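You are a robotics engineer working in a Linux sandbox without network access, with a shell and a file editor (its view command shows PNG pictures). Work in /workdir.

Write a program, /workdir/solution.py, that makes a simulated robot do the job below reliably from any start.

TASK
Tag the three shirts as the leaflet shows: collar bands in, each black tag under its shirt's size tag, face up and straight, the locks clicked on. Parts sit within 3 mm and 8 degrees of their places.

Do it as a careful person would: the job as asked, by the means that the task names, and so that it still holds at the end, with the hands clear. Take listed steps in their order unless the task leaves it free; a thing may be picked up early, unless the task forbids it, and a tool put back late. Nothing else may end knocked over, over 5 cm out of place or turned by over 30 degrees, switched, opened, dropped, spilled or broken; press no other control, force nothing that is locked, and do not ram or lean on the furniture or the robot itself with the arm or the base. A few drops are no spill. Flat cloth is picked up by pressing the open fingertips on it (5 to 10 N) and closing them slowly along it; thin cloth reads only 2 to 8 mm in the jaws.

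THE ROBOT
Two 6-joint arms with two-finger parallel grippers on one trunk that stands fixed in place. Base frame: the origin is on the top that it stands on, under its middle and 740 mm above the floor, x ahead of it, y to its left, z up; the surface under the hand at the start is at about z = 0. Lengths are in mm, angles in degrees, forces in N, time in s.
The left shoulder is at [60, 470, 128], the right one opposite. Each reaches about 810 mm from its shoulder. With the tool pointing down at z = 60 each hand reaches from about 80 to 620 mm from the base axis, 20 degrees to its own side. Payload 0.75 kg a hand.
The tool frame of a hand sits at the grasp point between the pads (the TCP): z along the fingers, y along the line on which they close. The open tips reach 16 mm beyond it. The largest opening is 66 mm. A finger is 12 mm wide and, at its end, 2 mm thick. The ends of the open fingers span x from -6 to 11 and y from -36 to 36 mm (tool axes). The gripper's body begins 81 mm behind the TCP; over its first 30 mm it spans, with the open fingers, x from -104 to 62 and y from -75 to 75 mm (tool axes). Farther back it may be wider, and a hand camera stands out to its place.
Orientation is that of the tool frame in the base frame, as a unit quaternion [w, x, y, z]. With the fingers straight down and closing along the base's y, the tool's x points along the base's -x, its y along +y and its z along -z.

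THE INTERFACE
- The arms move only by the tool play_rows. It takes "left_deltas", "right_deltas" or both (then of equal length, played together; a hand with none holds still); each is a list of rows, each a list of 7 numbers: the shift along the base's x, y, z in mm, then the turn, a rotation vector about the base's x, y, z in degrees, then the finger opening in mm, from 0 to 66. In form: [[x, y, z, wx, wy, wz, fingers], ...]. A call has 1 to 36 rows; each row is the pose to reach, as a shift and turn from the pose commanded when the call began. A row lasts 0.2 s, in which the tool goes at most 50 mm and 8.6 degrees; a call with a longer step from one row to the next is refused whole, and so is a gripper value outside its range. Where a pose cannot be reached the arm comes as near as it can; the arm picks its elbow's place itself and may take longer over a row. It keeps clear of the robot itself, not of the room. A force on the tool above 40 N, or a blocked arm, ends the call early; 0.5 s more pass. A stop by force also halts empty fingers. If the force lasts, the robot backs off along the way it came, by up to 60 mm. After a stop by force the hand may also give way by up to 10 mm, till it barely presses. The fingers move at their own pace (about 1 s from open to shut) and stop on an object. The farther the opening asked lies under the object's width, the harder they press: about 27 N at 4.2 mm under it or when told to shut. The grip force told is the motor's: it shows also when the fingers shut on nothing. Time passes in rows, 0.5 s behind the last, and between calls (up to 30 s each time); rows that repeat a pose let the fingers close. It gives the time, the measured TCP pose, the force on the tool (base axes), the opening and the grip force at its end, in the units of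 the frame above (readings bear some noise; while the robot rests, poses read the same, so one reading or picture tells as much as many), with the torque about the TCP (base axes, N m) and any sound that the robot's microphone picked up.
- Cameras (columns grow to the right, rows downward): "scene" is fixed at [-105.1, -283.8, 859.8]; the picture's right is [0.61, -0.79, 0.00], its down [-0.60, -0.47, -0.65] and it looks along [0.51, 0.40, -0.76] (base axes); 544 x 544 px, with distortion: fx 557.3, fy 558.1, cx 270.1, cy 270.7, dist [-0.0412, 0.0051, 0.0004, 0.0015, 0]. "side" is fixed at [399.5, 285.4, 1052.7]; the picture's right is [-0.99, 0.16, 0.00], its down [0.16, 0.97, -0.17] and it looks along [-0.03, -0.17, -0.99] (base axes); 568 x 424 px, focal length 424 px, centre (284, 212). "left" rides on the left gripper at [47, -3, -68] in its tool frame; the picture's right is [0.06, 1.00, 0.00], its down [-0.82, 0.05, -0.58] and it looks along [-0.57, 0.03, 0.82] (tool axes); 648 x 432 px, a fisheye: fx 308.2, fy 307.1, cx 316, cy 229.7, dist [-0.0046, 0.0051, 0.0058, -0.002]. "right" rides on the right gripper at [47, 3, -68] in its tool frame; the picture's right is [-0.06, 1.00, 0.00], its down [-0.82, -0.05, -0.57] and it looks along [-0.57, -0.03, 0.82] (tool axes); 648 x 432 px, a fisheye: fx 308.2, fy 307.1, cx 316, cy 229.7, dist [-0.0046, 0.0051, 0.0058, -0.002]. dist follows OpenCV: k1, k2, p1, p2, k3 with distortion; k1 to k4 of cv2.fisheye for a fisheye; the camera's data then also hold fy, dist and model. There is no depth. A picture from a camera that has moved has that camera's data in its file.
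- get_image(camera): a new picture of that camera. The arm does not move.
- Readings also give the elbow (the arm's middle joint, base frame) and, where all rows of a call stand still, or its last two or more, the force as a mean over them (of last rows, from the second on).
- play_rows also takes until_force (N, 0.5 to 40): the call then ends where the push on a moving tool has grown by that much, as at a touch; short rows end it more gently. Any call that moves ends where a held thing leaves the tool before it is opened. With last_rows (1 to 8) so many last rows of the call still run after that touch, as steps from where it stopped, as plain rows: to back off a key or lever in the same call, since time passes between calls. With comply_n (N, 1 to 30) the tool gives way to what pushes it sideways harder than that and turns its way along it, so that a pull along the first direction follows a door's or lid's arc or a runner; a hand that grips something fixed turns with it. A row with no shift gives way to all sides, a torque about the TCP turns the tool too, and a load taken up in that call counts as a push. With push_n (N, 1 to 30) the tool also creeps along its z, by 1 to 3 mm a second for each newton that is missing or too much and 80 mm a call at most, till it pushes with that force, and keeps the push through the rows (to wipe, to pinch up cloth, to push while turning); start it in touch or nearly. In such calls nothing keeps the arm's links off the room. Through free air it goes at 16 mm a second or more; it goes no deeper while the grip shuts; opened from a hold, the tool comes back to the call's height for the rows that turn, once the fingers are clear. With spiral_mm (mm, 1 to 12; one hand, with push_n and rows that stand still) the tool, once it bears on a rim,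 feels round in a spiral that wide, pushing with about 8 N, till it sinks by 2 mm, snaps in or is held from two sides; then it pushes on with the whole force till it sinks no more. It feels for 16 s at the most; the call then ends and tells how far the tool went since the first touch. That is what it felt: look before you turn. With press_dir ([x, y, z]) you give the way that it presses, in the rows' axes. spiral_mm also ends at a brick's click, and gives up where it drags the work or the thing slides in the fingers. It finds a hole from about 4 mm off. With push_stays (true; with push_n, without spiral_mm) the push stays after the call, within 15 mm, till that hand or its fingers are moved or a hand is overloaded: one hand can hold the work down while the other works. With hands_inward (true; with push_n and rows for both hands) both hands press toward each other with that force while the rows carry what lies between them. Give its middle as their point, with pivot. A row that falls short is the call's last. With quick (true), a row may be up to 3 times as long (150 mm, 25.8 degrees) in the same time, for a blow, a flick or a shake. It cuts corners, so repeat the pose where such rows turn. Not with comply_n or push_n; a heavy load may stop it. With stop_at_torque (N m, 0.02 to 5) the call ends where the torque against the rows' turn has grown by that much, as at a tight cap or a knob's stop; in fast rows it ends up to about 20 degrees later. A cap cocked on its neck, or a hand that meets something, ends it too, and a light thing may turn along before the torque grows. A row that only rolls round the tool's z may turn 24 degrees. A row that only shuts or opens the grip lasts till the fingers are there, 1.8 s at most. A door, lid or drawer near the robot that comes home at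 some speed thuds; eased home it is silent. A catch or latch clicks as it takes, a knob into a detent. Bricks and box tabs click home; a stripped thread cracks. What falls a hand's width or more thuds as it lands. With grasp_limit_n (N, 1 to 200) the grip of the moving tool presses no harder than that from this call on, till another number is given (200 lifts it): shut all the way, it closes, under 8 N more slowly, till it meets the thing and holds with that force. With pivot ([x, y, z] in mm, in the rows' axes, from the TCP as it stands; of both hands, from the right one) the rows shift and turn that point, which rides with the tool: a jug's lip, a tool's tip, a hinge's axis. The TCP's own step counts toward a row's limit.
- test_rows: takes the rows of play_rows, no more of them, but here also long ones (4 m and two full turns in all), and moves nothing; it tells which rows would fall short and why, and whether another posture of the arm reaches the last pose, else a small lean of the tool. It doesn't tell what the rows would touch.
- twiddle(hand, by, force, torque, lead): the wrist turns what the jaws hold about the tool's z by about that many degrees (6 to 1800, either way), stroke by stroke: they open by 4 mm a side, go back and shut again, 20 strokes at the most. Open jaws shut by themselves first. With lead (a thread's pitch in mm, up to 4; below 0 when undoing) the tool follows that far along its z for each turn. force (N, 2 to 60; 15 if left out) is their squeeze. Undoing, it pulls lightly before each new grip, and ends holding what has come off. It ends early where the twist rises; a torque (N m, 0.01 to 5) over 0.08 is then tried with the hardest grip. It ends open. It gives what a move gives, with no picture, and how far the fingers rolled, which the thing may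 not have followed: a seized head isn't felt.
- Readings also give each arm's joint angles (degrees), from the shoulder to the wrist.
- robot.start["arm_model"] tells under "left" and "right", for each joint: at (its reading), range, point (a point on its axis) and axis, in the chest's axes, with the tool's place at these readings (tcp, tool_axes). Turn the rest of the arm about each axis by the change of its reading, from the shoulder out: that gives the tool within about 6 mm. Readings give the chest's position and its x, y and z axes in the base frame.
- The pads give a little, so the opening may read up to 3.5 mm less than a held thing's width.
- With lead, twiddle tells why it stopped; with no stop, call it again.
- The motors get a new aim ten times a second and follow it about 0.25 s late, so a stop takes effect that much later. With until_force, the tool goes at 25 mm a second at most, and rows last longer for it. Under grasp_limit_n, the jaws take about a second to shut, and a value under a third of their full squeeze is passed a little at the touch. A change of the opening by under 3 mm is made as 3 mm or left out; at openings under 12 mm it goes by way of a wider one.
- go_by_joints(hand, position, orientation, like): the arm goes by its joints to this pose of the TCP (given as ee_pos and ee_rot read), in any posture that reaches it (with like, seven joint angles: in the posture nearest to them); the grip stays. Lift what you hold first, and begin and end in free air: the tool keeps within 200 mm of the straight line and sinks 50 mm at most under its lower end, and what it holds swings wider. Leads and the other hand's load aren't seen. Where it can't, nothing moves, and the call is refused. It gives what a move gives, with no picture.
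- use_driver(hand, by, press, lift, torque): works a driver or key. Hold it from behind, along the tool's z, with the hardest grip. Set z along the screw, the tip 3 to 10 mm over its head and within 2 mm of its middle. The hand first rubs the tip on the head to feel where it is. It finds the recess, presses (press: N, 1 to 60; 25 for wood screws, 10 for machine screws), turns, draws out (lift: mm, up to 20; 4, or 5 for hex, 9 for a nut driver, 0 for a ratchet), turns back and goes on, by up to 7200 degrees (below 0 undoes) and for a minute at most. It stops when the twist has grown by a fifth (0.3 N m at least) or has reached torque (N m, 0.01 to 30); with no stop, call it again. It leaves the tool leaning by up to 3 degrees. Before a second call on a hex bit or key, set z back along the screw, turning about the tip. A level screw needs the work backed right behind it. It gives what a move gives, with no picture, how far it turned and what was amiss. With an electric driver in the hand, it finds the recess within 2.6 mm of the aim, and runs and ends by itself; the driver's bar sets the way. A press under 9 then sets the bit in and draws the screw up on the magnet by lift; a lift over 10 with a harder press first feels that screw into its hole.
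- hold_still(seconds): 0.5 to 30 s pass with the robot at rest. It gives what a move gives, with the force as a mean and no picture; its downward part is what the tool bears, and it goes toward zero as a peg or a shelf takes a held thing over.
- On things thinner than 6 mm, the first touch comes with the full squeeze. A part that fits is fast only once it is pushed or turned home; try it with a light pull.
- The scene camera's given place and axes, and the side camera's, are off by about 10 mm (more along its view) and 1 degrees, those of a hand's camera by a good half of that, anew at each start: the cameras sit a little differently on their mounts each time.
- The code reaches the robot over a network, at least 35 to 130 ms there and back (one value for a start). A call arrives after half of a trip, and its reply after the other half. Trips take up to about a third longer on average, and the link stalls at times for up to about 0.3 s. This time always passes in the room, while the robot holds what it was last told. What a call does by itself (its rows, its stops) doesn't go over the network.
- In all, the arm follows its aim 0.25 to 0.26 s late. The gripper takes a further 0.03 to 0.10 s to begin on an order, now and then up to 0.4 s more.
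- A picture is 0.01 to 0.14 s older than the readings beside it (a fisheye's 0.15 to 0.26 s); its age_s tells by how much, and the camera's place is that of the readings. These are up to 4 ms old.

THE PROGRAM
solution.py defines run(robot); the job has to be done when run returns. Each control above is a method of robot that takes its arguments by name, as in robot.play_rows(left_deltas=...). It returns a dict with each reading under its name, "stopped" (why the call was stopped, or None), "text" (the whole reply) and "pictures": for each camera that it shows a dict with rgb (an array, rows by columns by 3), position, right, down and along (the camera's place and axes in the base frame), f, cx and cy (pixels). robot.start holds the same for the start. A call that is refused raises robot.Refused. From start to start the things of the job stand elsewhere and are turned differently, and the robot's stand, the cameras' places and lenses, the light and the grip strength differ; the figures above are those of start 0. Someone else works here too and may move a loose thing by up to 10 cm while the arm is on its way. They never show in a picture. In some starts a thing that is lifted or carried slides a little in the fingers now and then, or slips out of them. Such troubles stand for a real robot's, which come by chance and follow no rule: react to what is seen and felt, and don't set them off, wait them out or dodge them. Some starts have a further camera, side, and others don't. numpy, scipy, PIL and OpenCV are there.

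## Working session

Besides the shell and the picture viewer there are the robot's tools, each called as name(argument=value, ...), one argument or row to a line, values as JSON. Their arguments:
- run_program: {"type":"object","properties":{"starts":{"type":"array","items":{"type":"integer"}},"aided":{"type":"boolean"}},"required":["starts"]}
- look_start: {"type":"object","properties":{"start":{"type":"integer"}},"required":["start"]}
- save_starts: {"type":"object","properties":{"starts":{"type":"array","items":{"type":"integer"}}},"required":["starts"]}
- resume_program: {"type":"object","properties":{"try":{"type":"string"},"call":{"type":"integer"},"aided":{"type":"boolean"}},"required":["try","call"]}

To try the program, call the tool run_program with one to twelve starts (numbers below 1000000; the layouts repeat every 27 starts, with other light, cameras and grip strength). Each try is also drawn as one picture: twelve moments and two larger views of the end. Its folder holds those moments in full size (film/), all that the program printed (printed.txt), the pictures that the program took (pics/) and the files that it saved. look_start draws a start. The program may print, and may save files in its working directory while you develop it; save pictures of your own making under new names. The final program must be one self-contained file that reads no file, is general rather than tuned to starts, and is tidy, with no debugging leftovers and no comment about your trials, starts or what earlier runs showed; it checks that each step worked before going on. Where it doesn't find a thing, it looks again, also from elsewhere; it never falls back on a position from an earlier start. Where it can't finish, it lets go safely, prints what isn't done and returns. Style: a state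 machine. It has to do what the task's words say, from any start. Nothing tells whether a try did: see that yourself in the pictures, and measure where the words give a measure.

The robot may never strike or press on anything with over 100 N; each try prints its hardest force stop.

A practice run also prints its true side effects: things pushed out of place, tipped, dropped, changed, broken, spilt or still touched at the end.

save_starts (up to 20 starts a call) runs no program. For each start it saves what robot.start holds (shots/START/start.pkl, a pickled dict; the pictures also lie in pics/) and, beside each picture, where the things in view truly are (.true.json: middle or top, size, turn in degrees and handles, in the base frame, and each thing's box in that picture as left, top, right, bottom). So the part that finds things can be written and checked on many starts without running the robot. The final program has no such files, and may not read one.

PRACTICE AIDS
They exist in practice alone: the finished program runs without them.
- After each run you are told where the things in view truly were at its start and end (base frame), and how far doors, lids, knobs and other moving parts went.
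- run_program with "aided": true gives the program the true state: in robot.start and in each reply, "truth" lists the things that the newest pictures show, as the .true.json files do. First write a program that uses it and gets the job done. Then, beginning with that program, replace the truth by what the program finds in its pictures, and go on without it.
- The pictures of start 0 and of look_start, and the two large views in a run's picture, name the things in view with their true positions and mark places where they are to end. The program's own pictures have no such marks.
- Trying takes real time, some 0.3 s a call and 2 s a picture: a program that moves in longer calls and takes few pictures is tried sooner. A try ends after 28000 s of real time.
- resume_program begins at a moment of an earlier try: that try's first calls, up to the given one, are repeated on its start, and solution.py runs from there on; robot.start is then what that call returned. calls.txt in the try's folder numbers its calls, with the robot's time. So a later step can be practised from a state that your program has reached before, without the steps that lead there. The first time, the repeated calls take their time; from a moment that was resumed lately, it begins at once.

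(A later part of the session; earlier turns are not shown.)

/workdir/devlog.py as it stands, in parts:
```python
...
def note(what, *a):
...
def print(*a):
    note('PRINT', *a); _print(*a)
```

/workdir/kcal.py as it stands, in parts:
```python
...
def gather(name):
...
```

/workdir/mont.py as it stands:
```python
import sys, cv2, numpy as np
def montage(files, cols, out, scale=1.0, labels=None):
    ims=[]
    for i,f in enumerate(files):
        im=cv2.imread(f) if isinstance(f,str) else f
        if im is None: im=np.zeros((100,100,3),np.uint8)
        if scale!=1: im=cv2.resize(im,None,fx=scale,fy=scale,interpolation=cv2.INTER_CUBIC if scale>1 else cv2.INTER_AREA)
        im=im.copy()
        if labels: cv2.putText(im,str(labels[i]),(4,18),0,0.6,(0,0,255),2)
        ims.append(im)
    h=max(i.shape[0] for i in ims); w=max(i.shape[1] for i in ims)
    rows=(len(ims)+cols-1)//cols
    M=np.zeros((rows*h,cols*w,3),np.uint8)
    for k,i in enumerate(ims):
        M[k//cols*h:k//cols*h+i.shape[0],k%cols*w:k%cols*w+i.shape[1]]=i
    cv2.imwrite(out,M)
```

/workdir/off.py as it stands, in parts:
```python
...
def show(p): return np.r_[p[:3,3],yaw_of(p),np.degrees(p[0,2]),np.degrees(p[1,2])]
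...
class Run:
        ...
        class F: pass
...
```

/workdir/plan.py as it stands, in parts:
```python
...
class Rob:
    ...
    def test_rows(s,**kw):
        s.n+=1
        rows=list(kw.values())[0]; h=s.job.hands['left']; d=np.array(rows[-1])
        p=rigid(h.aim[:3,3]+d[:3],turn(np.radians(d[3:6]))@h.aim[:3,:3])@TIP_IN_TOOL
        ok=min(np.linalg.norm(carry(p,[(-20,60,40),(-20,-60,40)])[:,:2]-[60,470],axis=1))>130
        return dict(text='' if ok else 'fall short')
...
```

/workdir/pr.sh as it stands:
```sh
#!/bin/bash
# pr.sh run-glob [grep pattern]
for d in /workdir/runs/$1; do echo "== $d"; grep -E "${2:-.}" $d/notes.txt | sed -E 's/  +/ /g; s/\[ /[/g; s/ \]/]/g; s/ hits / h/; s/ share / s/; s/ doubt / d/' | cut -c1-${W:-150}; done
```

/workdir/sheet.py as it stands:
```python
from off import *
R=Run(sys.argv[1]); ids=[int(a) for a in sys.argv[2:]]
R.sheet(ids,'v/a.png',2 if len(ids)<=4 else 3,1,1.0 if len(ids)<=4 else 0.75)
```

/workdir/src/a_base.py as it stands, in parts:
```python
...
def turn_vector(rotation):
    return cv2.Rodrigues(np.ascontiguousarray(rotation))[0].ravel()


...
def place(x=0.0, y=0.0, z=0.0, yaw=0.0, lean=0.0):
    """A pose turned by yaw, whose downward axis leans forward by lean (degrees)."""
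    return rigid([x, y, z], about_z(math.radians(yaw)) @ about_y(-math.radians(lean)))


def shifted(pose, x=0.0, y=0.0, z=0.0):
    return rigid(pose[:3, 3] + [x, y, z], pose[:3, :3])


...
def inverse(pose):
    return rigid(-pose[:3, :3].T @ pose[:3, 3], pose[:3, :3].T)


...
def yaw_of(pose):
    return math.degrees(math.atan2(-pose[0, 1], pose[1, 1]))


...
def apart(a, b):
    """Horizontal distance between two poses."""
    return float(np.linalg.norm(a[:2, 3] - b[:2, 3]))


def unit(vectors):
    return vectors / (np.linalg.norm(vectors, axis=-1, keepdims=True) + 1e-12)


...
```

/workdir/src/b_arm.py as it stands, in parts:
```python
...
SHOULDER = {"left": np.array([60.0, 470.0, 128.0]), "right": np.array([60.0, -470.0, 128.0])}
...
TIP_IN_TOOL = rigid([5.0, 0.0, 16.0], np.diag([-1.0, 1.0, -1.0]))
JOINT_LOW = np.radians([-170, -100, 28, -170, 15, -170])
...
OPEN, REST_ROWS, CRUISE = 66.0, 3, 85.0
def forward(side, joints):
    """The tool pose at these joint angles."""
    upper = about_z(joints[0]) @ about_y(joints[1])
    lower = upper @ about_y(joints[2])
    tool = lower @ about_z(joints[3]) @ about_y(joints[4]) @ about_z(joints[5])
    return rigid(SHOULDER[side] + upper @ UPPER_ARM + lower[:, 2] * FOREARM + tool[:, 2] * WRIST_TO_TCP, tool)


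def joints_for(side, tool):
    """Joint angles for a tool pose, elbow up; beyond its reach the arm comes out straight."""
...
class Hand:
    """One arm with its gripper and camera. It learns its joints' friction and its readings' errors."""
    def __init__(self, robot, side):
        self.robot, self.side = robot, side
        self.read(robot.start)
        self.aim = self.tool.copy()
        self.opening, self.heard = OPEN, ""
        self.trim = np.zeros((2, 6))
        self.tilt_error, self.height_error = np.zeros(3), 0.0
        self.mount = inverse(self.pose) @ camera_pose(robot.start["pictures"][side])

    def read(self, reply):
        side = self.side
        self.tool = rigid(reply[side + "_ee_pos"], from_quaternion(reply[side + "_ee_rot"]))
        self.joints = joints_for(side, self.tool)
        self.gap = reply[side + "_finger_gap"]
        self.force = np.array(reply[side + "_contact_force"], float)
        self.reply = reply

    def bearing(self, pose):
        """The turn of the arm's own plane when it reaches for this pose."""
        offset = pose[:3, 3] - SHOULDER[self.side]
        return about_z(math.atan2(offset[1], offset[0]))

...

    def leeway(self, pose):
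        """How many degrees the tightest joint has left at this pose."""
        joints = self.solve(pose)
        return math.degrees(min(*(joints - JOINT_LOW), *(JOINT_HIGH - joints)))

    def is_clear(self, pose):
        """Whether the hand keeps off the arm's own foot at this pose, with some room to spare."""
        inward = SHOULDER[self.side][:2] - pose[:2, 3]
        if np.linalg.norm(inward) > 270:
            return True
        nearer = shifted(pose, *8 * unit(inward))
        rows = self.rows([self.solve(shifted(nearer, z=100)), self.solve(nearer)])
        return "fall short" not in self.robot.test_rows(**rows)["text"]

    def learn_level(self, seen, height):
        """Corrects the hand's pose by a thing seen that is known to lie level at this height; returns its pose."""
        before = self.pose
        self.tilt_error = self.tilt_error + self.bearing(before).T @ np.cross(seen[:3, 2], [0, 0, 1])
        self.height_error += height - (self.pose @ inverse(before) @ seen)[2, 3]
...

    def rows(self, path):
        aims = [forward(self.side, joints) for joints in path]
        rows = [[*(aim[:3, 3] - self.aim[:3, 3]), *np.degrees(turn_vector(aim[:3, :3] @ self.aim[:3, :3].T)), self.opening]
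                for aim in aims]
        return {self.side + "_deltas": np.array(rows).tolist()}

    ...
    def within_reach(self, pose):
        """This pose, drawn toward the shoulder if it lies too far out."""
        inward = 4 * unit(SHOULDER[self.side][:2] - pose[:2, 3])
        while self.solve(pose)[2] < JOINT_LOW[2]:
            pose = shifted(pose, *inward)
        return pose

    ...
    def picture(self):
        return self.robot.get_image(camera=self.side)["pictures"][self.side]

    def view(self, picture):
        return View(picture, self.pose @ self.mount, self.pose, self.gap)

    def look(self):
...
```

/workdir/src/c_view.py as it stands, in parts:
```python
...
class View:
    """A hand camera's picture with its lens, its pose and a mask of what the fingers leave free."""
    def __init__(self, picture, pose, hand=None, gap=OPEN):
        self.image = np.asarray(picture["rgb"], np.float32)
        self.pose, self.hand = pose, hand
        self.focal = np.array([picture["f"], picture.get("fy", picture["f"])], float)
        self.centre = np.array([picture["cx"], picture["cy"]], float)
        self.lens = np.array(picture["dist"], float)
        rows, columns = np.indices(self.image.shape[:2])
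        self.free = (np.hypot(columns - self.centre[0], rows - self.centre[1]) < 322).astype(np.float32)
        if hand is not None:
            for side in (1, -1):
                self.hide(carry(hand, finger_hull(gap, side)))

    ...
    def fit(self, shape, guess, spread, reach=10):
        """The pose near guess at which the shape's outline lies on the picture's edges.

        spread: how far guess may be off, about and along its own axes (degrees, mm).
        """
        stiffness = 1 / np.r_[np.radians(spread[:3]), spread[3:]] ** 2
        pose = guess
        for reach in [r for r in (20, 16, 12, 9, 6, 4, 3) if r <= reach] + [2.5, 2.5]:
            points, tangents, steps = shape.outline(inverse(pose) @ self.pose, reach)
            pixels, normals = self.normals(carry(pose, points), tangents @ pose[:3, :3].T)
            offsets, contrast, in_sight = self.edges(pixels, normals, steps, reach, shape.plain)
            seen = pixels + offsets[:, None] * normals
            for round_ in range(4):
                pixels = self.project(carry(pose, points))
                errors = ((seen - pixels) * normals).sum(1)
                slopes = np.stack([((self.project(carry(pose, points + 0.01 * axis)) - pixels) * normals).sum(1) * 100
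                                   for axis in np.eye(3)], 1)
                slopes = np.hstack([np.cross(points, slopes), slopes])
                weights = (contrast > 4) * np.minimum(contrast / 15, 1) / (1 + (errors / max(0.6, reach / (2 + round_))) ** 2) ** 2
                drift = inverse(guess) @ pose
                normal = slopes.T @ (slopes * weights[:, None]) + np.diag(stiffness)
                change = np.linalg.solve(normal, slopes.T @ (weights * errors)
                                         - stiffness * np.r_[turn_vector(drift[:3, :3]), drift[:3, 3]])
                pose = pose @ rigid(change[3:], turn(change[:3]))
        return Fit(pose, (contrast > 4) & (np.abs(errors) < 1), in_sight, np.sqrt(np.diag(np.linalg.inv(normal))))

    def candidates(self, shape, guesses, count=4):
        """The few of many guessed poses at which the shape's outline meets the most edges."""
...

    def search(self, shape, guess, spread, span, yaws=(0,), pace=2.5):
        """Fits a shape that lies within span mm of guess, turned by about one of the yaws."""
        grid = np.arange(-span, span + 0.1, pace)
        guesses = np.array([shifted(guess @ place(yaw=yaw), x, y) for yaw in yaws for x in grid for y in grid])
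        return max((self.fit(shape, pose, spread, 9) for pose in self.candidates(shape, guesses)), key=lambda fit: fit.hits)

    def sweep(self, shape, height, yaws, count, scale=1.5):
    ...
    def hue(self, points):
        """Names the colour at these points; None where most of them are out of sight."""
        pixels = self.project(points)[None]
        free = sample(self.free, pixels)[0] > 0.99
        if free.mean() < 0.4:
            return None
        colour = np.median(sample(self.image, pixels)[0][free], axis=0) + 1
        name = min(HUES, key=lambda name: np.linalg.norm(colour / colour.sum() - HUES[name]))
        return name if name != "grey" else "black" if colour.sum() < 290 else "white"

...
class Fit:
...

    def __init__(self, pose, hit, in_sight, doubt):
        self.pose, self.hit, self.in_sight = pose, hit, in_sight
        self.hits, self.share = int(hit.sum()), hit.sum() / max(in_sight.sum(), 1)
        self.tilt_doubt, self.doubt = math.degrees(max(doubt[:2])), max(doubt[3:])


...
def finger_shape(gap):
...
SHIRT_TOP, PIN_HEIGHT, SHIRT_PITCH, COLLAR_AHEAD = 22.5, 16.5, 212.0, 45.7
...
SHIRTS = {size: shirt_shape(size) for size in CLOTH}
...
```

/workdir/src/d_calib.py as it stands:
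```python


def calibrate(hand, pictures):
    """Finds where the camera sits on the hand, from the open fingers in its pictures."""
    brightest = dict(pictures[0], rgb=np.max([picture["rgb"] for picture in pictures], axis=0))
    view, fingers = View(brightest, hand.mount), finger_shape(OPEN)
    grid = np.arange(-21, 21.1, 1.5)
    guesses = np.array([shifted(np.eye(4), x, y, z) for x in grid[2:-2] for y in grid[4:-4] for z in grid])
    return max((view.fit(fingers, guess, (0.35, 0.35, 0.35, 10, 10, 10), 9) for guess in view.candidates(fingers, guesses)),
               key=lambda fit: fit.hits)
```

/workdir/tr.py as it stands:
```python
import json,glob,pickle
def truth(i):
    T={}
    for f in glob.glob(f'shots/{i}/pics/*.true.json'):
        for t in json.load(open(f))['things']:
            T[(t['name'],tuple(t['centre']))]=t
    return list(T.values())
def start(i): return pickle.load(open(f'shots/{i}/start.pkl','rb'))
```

```bash
cd /workdir && cat > t.py <<'E'
from off import *
ims=[cv2.imread(f'shots/{i}/pics/000_scene.png') for i in (5,13)]
ims=[cv2.resize(i,None,fx=1.2,fy=1.2) for i in ims]
cv2.imwrite('v/a.png',np.hstack(ims))
names=collections.Counter()
for i in range(27):
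    for t in tr.truth(i): names[t['name']]+=1
print(names)
E
python3 t.py
```

```text
Counter({'collar band': 81, 'black hang tag': 81, 'tag lock': 81, 'shirt board': 27, 'size six tag': 27, 'size four tag': 27, 'size eight tag': 27, 'tag rack': 26, 'eyelet': 18, 'tagging leaflet': 17, 'thumb nut': 16, 'square post': 1, 'white string cone': 1, 'red string cone': 1})
```

View /workdir/v/a.png

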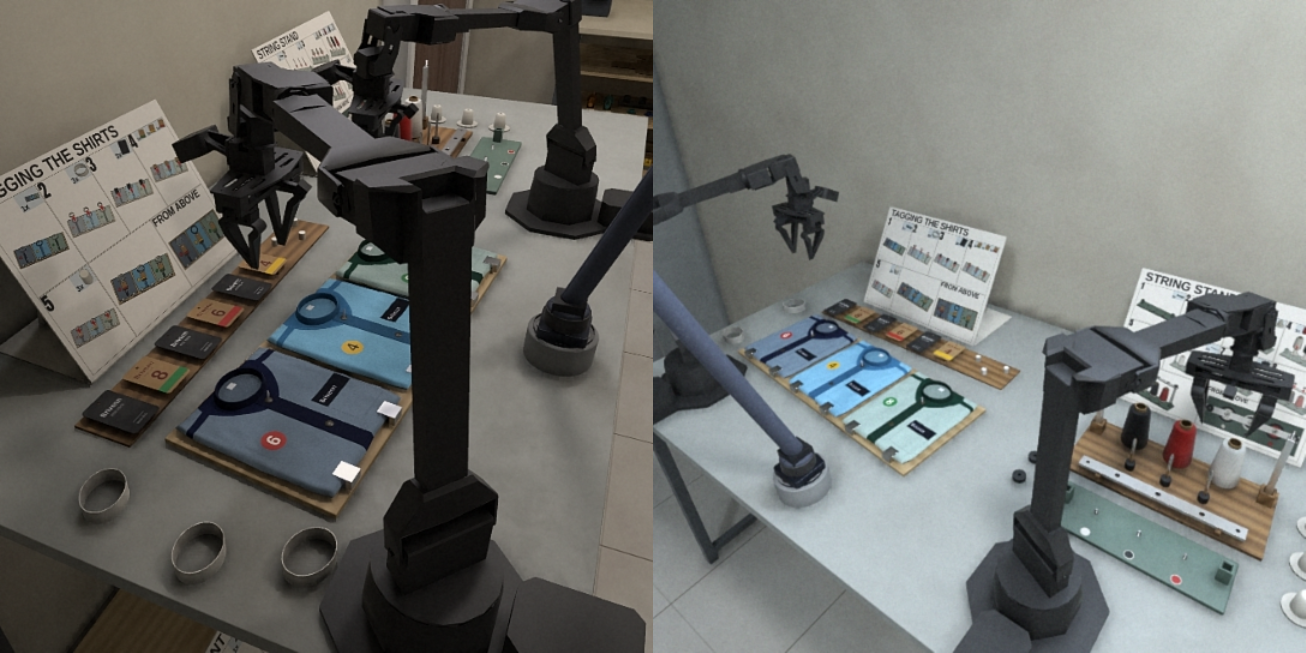

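```bash
cd /workdir && cp -r src src_ctx3 && python3 - <<'E'
import tr
print([ (t['name'],t['centre'],t['size']) for t in tr.truth(13) if 'post' in t['name'] or 'cone' in t['name']])
print([(i,[round(v) for v in tr.start(i)['left_ee_pos']],[round(v) for v in tr.start(i)['right_ee_pos']]) for i in range(27) if abs(tr.start(i)['right_ee_pos'][1])>300 or abs(tr.start(i)['left_ee_pos'][1])>350])
import re
s=open('src/b_arm.py').read()
s=s.replace('''        self.tilt_error, self.height_error = np.zeros(3), 0.0
''','''        self.offsets = np.zeros(6)
        self.cleared = {}
''')
a=s.index('    def bearing(self, pose):'); b=s.index('    def leeway(self, pose):')
s=s[:a]+'''    def pose_at(self, joints):
        return forward(self.side, joints + self.offsets) @ TIP_IN_TOOL

    @property
    def pose(self):
        return self.pose_at(self.joints)

    def solve(self, pose):
        return joints_for(self.side, pose @ inverse(TIP_IN_TOOL)) - self.offsets

'''+s[b:]
a=s.index('    def is_clear(self, pose):'); b=s.index('    def rows(self, path):')
s=s[:a]+'''    def is_clear(self, pose):
        """Whether the hand keeps off the arm's own foot at this pose, with some room to spare."""
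        inward = SHOULDER[self.side][:2] - pose[:2, 3]
        if not 105 < np.linalg.norm(inward) < 230:
            return np.linalg.norm(inward) > 105
        key = pose.round(1).tobytes()
        if key not in self.cleared:
            nearer = shifted(pose, *3 * unit(inward))
            rows = self.rows([self.solve(shifted(nearer, z=100)), self.solve(nearer)])
            self.cleared[key] = "fall short" not in self.robot.test_rows(**rows)["text"]
        return self.cleared[key]

'''+s[b:]
s=s.replace('''        while self.solve(pose)[2] < JOINT_LOW[2]:
            pose = shifted(pose, *inward)
''','''        while self.solve(pose)[2] < JOINT_LOW[2] and apart(pose, place(*SHOULDER[self.side])) > 200:
            pose = shifted(pose, *inward)
''')
s=s.replace('''        return self.robot.get_image(camera=self.side)["pictures"][self.side]

    def view(self, picture):
        return View(picture, self.pose @ self.mount, self.pose, self.gap)
''','''        return dict(self.robot.get_image(camera=self.side)["pictures"][self.side], joints=self.joints, gap=self.gap)

    def view(self, picture):
        pose = self.pose_at(picture["joints"])
        return View(picture, pose @ self.mount, pose, picture["gap"])
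''')
open('src/b_arm.py','w').write(s)

s=open('src/c_view.py').read()
s=s.replace('''        self.pose, self.hand = pose, hand
''','''        self.pose, self.hand, self.joints = pose, hand, picture.get("joints")
''')
s=s.replace("in_sight, np.sqrt(np.diag(np.linalg.inv(normal))))","in_sight, np.linalg.inv(normal))")
s=s.replace('''    def search(self, shape, guess, spread, span, yaws=(0,), pace=2.5):
        """Fits a shape that lies within span mm of guess, turned by about one of the yaws."""
        grid = np.arange(-span, span + 0.1, pace)
        guesses = np.array([shifted(guess @ place(yaw=yaw), x, y) for yaw in yaws for x in grid for y in grid])
        return max((self.fit(shape, pose, spread, 9) for pose in self.candidates(shape, guesses)), key=lambda fit: fit.hits)
''','''    def best(self, shape, guesses, spread):
        """The best fit that starts from one of the guessed poses."""
        fits = [self.fit(shape, pose, spread, 9) for pose in self.candidates(shape, np.array(guesses))]
        return max(fits, key=lambda fit: fit.hits * fit.share)

    def search(self, shape, guess, spread, span, yaws=(0,)):
        """Fits a shape that lies within span mm of guess, turned by about one of the yaws."""
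        grid = 2.5 * np.arange(-(span // 2.5), span // 2.5 + 1)
        return self.best(shape, [shifted(guess @ place(yaw=yaw), x, y) for yaw in yaws for x in grid for y in grid], spread)
''')
s=s.replace("if free.mean() < 0.4:","if free.mean() < 0.25:")
s=s.replace('''    def __init__(self, pose, hit, in_sight, doubt):
        self.pose, self.hit, self.in_sight = pose, hit, in_sight
''','''    def __init__(self, pose, hit, in_sight, covariance):
        self.pose, self.hit, self.in_sight, self.covariance = pose, hit, in_sight, covariance
        doubt = np.sqrt(np.diag(covariance))
''')
open('src/c_view.py','w').write(s)

open('src/d_calib.py','w').write('''

# ---------------------------------------------------------------- calibration

OFFSET_SPREAD = np.radians([1.2, 0.5, 0.5, 2.3, 1.4, 2.8])
MOVE_SPREAD = np.r_[np.radians([0.25, 0.25, 0.25]), 1.0, 1.0, 1.0]


def find_fingers(hand, pictures):
    """Fits the open fingers in the hand's pictures, which tells how the camera sits on the hand."""
    brightest = dict(pictures[0], rgb=np.max([picture["rgb"] for picture in pictures], axis=0))
    grid = np.arange(-21, 21.1, 1.5)
    guesses = [place(x, y, z) for x in grid[2:-2] for y in grid[4:-4] for z in grid]
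    return View(brightest, hand.mount).best(finger_shape(OPEN), guesses, (0.35, 0.35, 0.35, 10, 10, 10))


class OffsetFilter:
    """A Kalman filter for the errors of both arms' joint readings, fed by looks at the shirts, which lie level."""

    def __init__(self, hands):
        self.hands = list(hands)
        self.values = np.zeros(12 + 3 * len(SHIRTS))  # the offsets of each arm, then x, y and yaw of each shirt
        self.covariance = np.diag(np.r_[OFFSET_SPREAD, OFFSET_SPREAD, np.zeros(3 * len(SHIRTS))] ** 2)

    def learn(self, hand, view, size, fit):
        """Takes in a shirt's fit; returns the shirt's pose as seen, by the corrected readings."""
        arm, shirt = 6 * self.hands.index(hand) + np.arange(6), 12 + 3 * list(SHIRTS).index(size) + np.arange(3)
        seen = inverse(view.hand) @ fit.pose

        def miss(values):
            x, y, yaw = values[shirt]
            pose = inverse(place(x, y, SHIRT_TOP, yaw)) @ forward(hand.side, view.joints + values[arm]) @ TIP_IN_TOOL @ seen
            return np.r_[turn_vector(pose[:3, :3]), pose[:3, 3]]

        def linearised():
            error = miss(self.values)
            slopes = np.stack([(miss(self.values + 1e-4 * axis) - error) / 1e-4 for axis in np.eye(len(self.values))], 1)
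            return error, slopes, np.linalg.inv(slopes @ self.covariance @ slopes.T + fit.covariance + np.diag(MOVE_SPREAD ** 2))

        error, slopes, weight = linearised()
        if error @ weight @ error > 30:  # the shirt is new, or has been moved
            pose = hand.pose_at(view.joints) @ seen
            self.values[shirt] = *pose[:2, 3], yaw_of(pose)
            self.covariance[shirt, :] = self.covariance[:, shirt] = 0
            self.covariance[shirt, shirt] = 100 ** 2
            error, slopes, weight = linearised()
        note("filter", round(error @ weight @ error, 1))
        if error @ weight @ error < 30:
            gain = self.covariance @ slopes.T @ weight
            self.values -= gain @ error
            self.covariance -= gain @ slopes @ self.covariance
            for k, each in enumerate(self.hands):
                each.offsets = self.values[6 * k:6 * k + 6].copy()
        return hand.pose_at(view.joints) @ seen
''')
E
cat > t.py <<'E'
from kcal import *
import off; N=[]; off.note=lambda *a:N.append(a[1])
class H:
    def __init__(s,side): s.side=side; s.offsets=np.zeros(6)
    pose_at=Hand.pose_at
class O: pass
for name in ('022_start4','021_start1','022_start2','022_start3','022_start5'):
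    R,Os=gather(name); hs={s:H(s) for s in ('left','right')}; F=OffsetFilter(hs.values()); last={}; errs=[]; N.clear()
    for o in Os:
        h=hs[o['side']]; v=O(); v.joints=o['q']; v.hand=h.pose_at(o['q']); f=O(); f.pose=v.hand@o['mount']@inverse(o['cam'])
        f.covariance=np.diag(np.r_[np.radians([o['td']]*3),[o['doubt']]*3]**2)
        if o['size'] in last: errs.append(show(inverse(last[o['size']])@f.pose))
        last[o['size']]=F.learn(h,v,o['size'],f)
    errs=np.array(errs)
    print(name,len(Os),np.degrees(hs['left'].offsets).round(1),np.degrees(hs['right'].offsets).round(1),'chi med %.1f max %.1f'%(np.median(N),max(N)))
    print('   sd',errs[4:].std(0).round(1),'max',np.abs(errs[4:]).max(0).round(1),'first',np.abs(errs[:4]).max(0).round(1)) if len(errs)>5 else 0
E
python3 t.py
```

```text
[('square post', [455.0, -725.0, 94.0], [12.0, 12.0, 171.0]), ('white string cone', [460.0, -648.0, 58.0], [55.0, 55.0, 100.0]), ('red string cone', [460.0, -560.0, 58.0], [55.0, 55.0, 100.0])]
[(13, [332, 338, 286], [390, -623, 203])]
022_start4 26 [ 1.1 -0.  -0.  -3.1  0.2  6.5] [-1.2 -0.   0.1  0.7  1.9 -2.3] chi med 1.0 max 10.7
   sd [0.7 2.3 0.8 1.4 0.2 0.1] max [1.4 9.9 1.6 6.  0.5 0.2] first [6.7 7.  1.3 5.  0.3 1.2]
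021_start1 42 [-0.5 -0.2  0.3  2.3  0.7  0.2] [-0.5 -0.6  0.1  3.1 -0.7 -1.9] chi med 1.2 max 5.2
   sd [0.5 0.5 0.6 0.2 0.3 0.1] max [1.7 1.2 2.3 0.4 1.1 0.4] first [ 5.1 11.   5.6  3.   1.6  2.4]
022_start2 36 [-0.7 -0.   0.1  1.3  0.1 -0.3] [ 0.   0.5 -0.2 -0.7  2.1 -1.7] chi med 0.8 max 3.3
   sd [0.6 0.9 0.4 0.1 0.2 0.2] max [1.9 4.1 1.3 0.3 0.6 0.4] first [2.5 5.5 2.1 1.1 0.5 0.4]
022_start3 36 [ 1.4 -0.5  0.3 -0.3  1.7 -1.4] [-0.   0.  -0.1  2.2 -2.4 -0.6] chi med 0.6 max 5.2
   sd [0.8 1.9 0.5 0.6 0.3 0.1] max [3.3 9.9 1.1 3.1 0.7 0.4] first [16.2  4.9  2.6  1.8  0.3  0.4]
022_start5 7 [-0.6 -0.   0.2  0.8 -0.7  2.7] [ 1.7  0.3 -0.3 -4.4  0.5 -0.7] chi med 3.3 max 5.6
```

```bash
cd /workdir && W=110 ./pr.sh '021_start1' 'press|held lock' | tail -14; python3 sheet.py 021_start1 170 173 176 177
```

```text
c437 v169 held lock h22 s1.00 d0.47/0.93 [-0.4 -0.3 1.6 -0. -1.2 0.1]
c440 v170 held lock h11 s0.52 d0.88/1.94 [-1.4 0.6 1. -0. 0.3 -0.1]
c444 v172 held lock h14 s0.64 d0.71/1.92 [-0.2 0. 0.3 0. 0.1 0.]
c446 v173 held lock h11 s0.52 d1.51/1.67 [-0.3 0.1 -0.1 0. -0.1 -0.]
c450 v175 held lock h12 s0.57 d0.80/1.93 [0. 0.1 -0.1 -0. -0.1 0.]
c452 v176 held lock h12 s0.57 d1.34/1.57 [-0.4 0.2 0. 0. -0.3 -0.]
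c455 v177 held lock h17 s0.77 d0.56/1.03 [0.1 -0.2 0.2 -0. -0.5 0.1]
c456 v177 press 0 [0.6 0.5 20.4 19.8 -0.2 0.] [-11.8 -26.3 -1.] 
c457 v177 press 3 [0.3 0.6 20.2 20. -0.3 -0.1] [11.8 26.7 0.7] 
c458 v177 press 6 [0.7 0.5 20. 20. -0.3 -0.2] [-1.2 2.8 12.8] 
c459 v177 press 9 [0.8 0.5 20. 20. -0.3 -0.2] [0.1 2.2 14.] 
c460 v177 press 12 [0.8 0.5 20. 20. -0.3 -0.2] [0.5 4. 17.2] 
c461 v177 press 15 [1.1 0.7 19.7 20. -0.4 -0.2] [2. 6.9 22.2] 
c462 v177 press 18 [1.4 0.3 18.5 20. -0.5 -0.4] [1.4 5.5 24.8] snap
```

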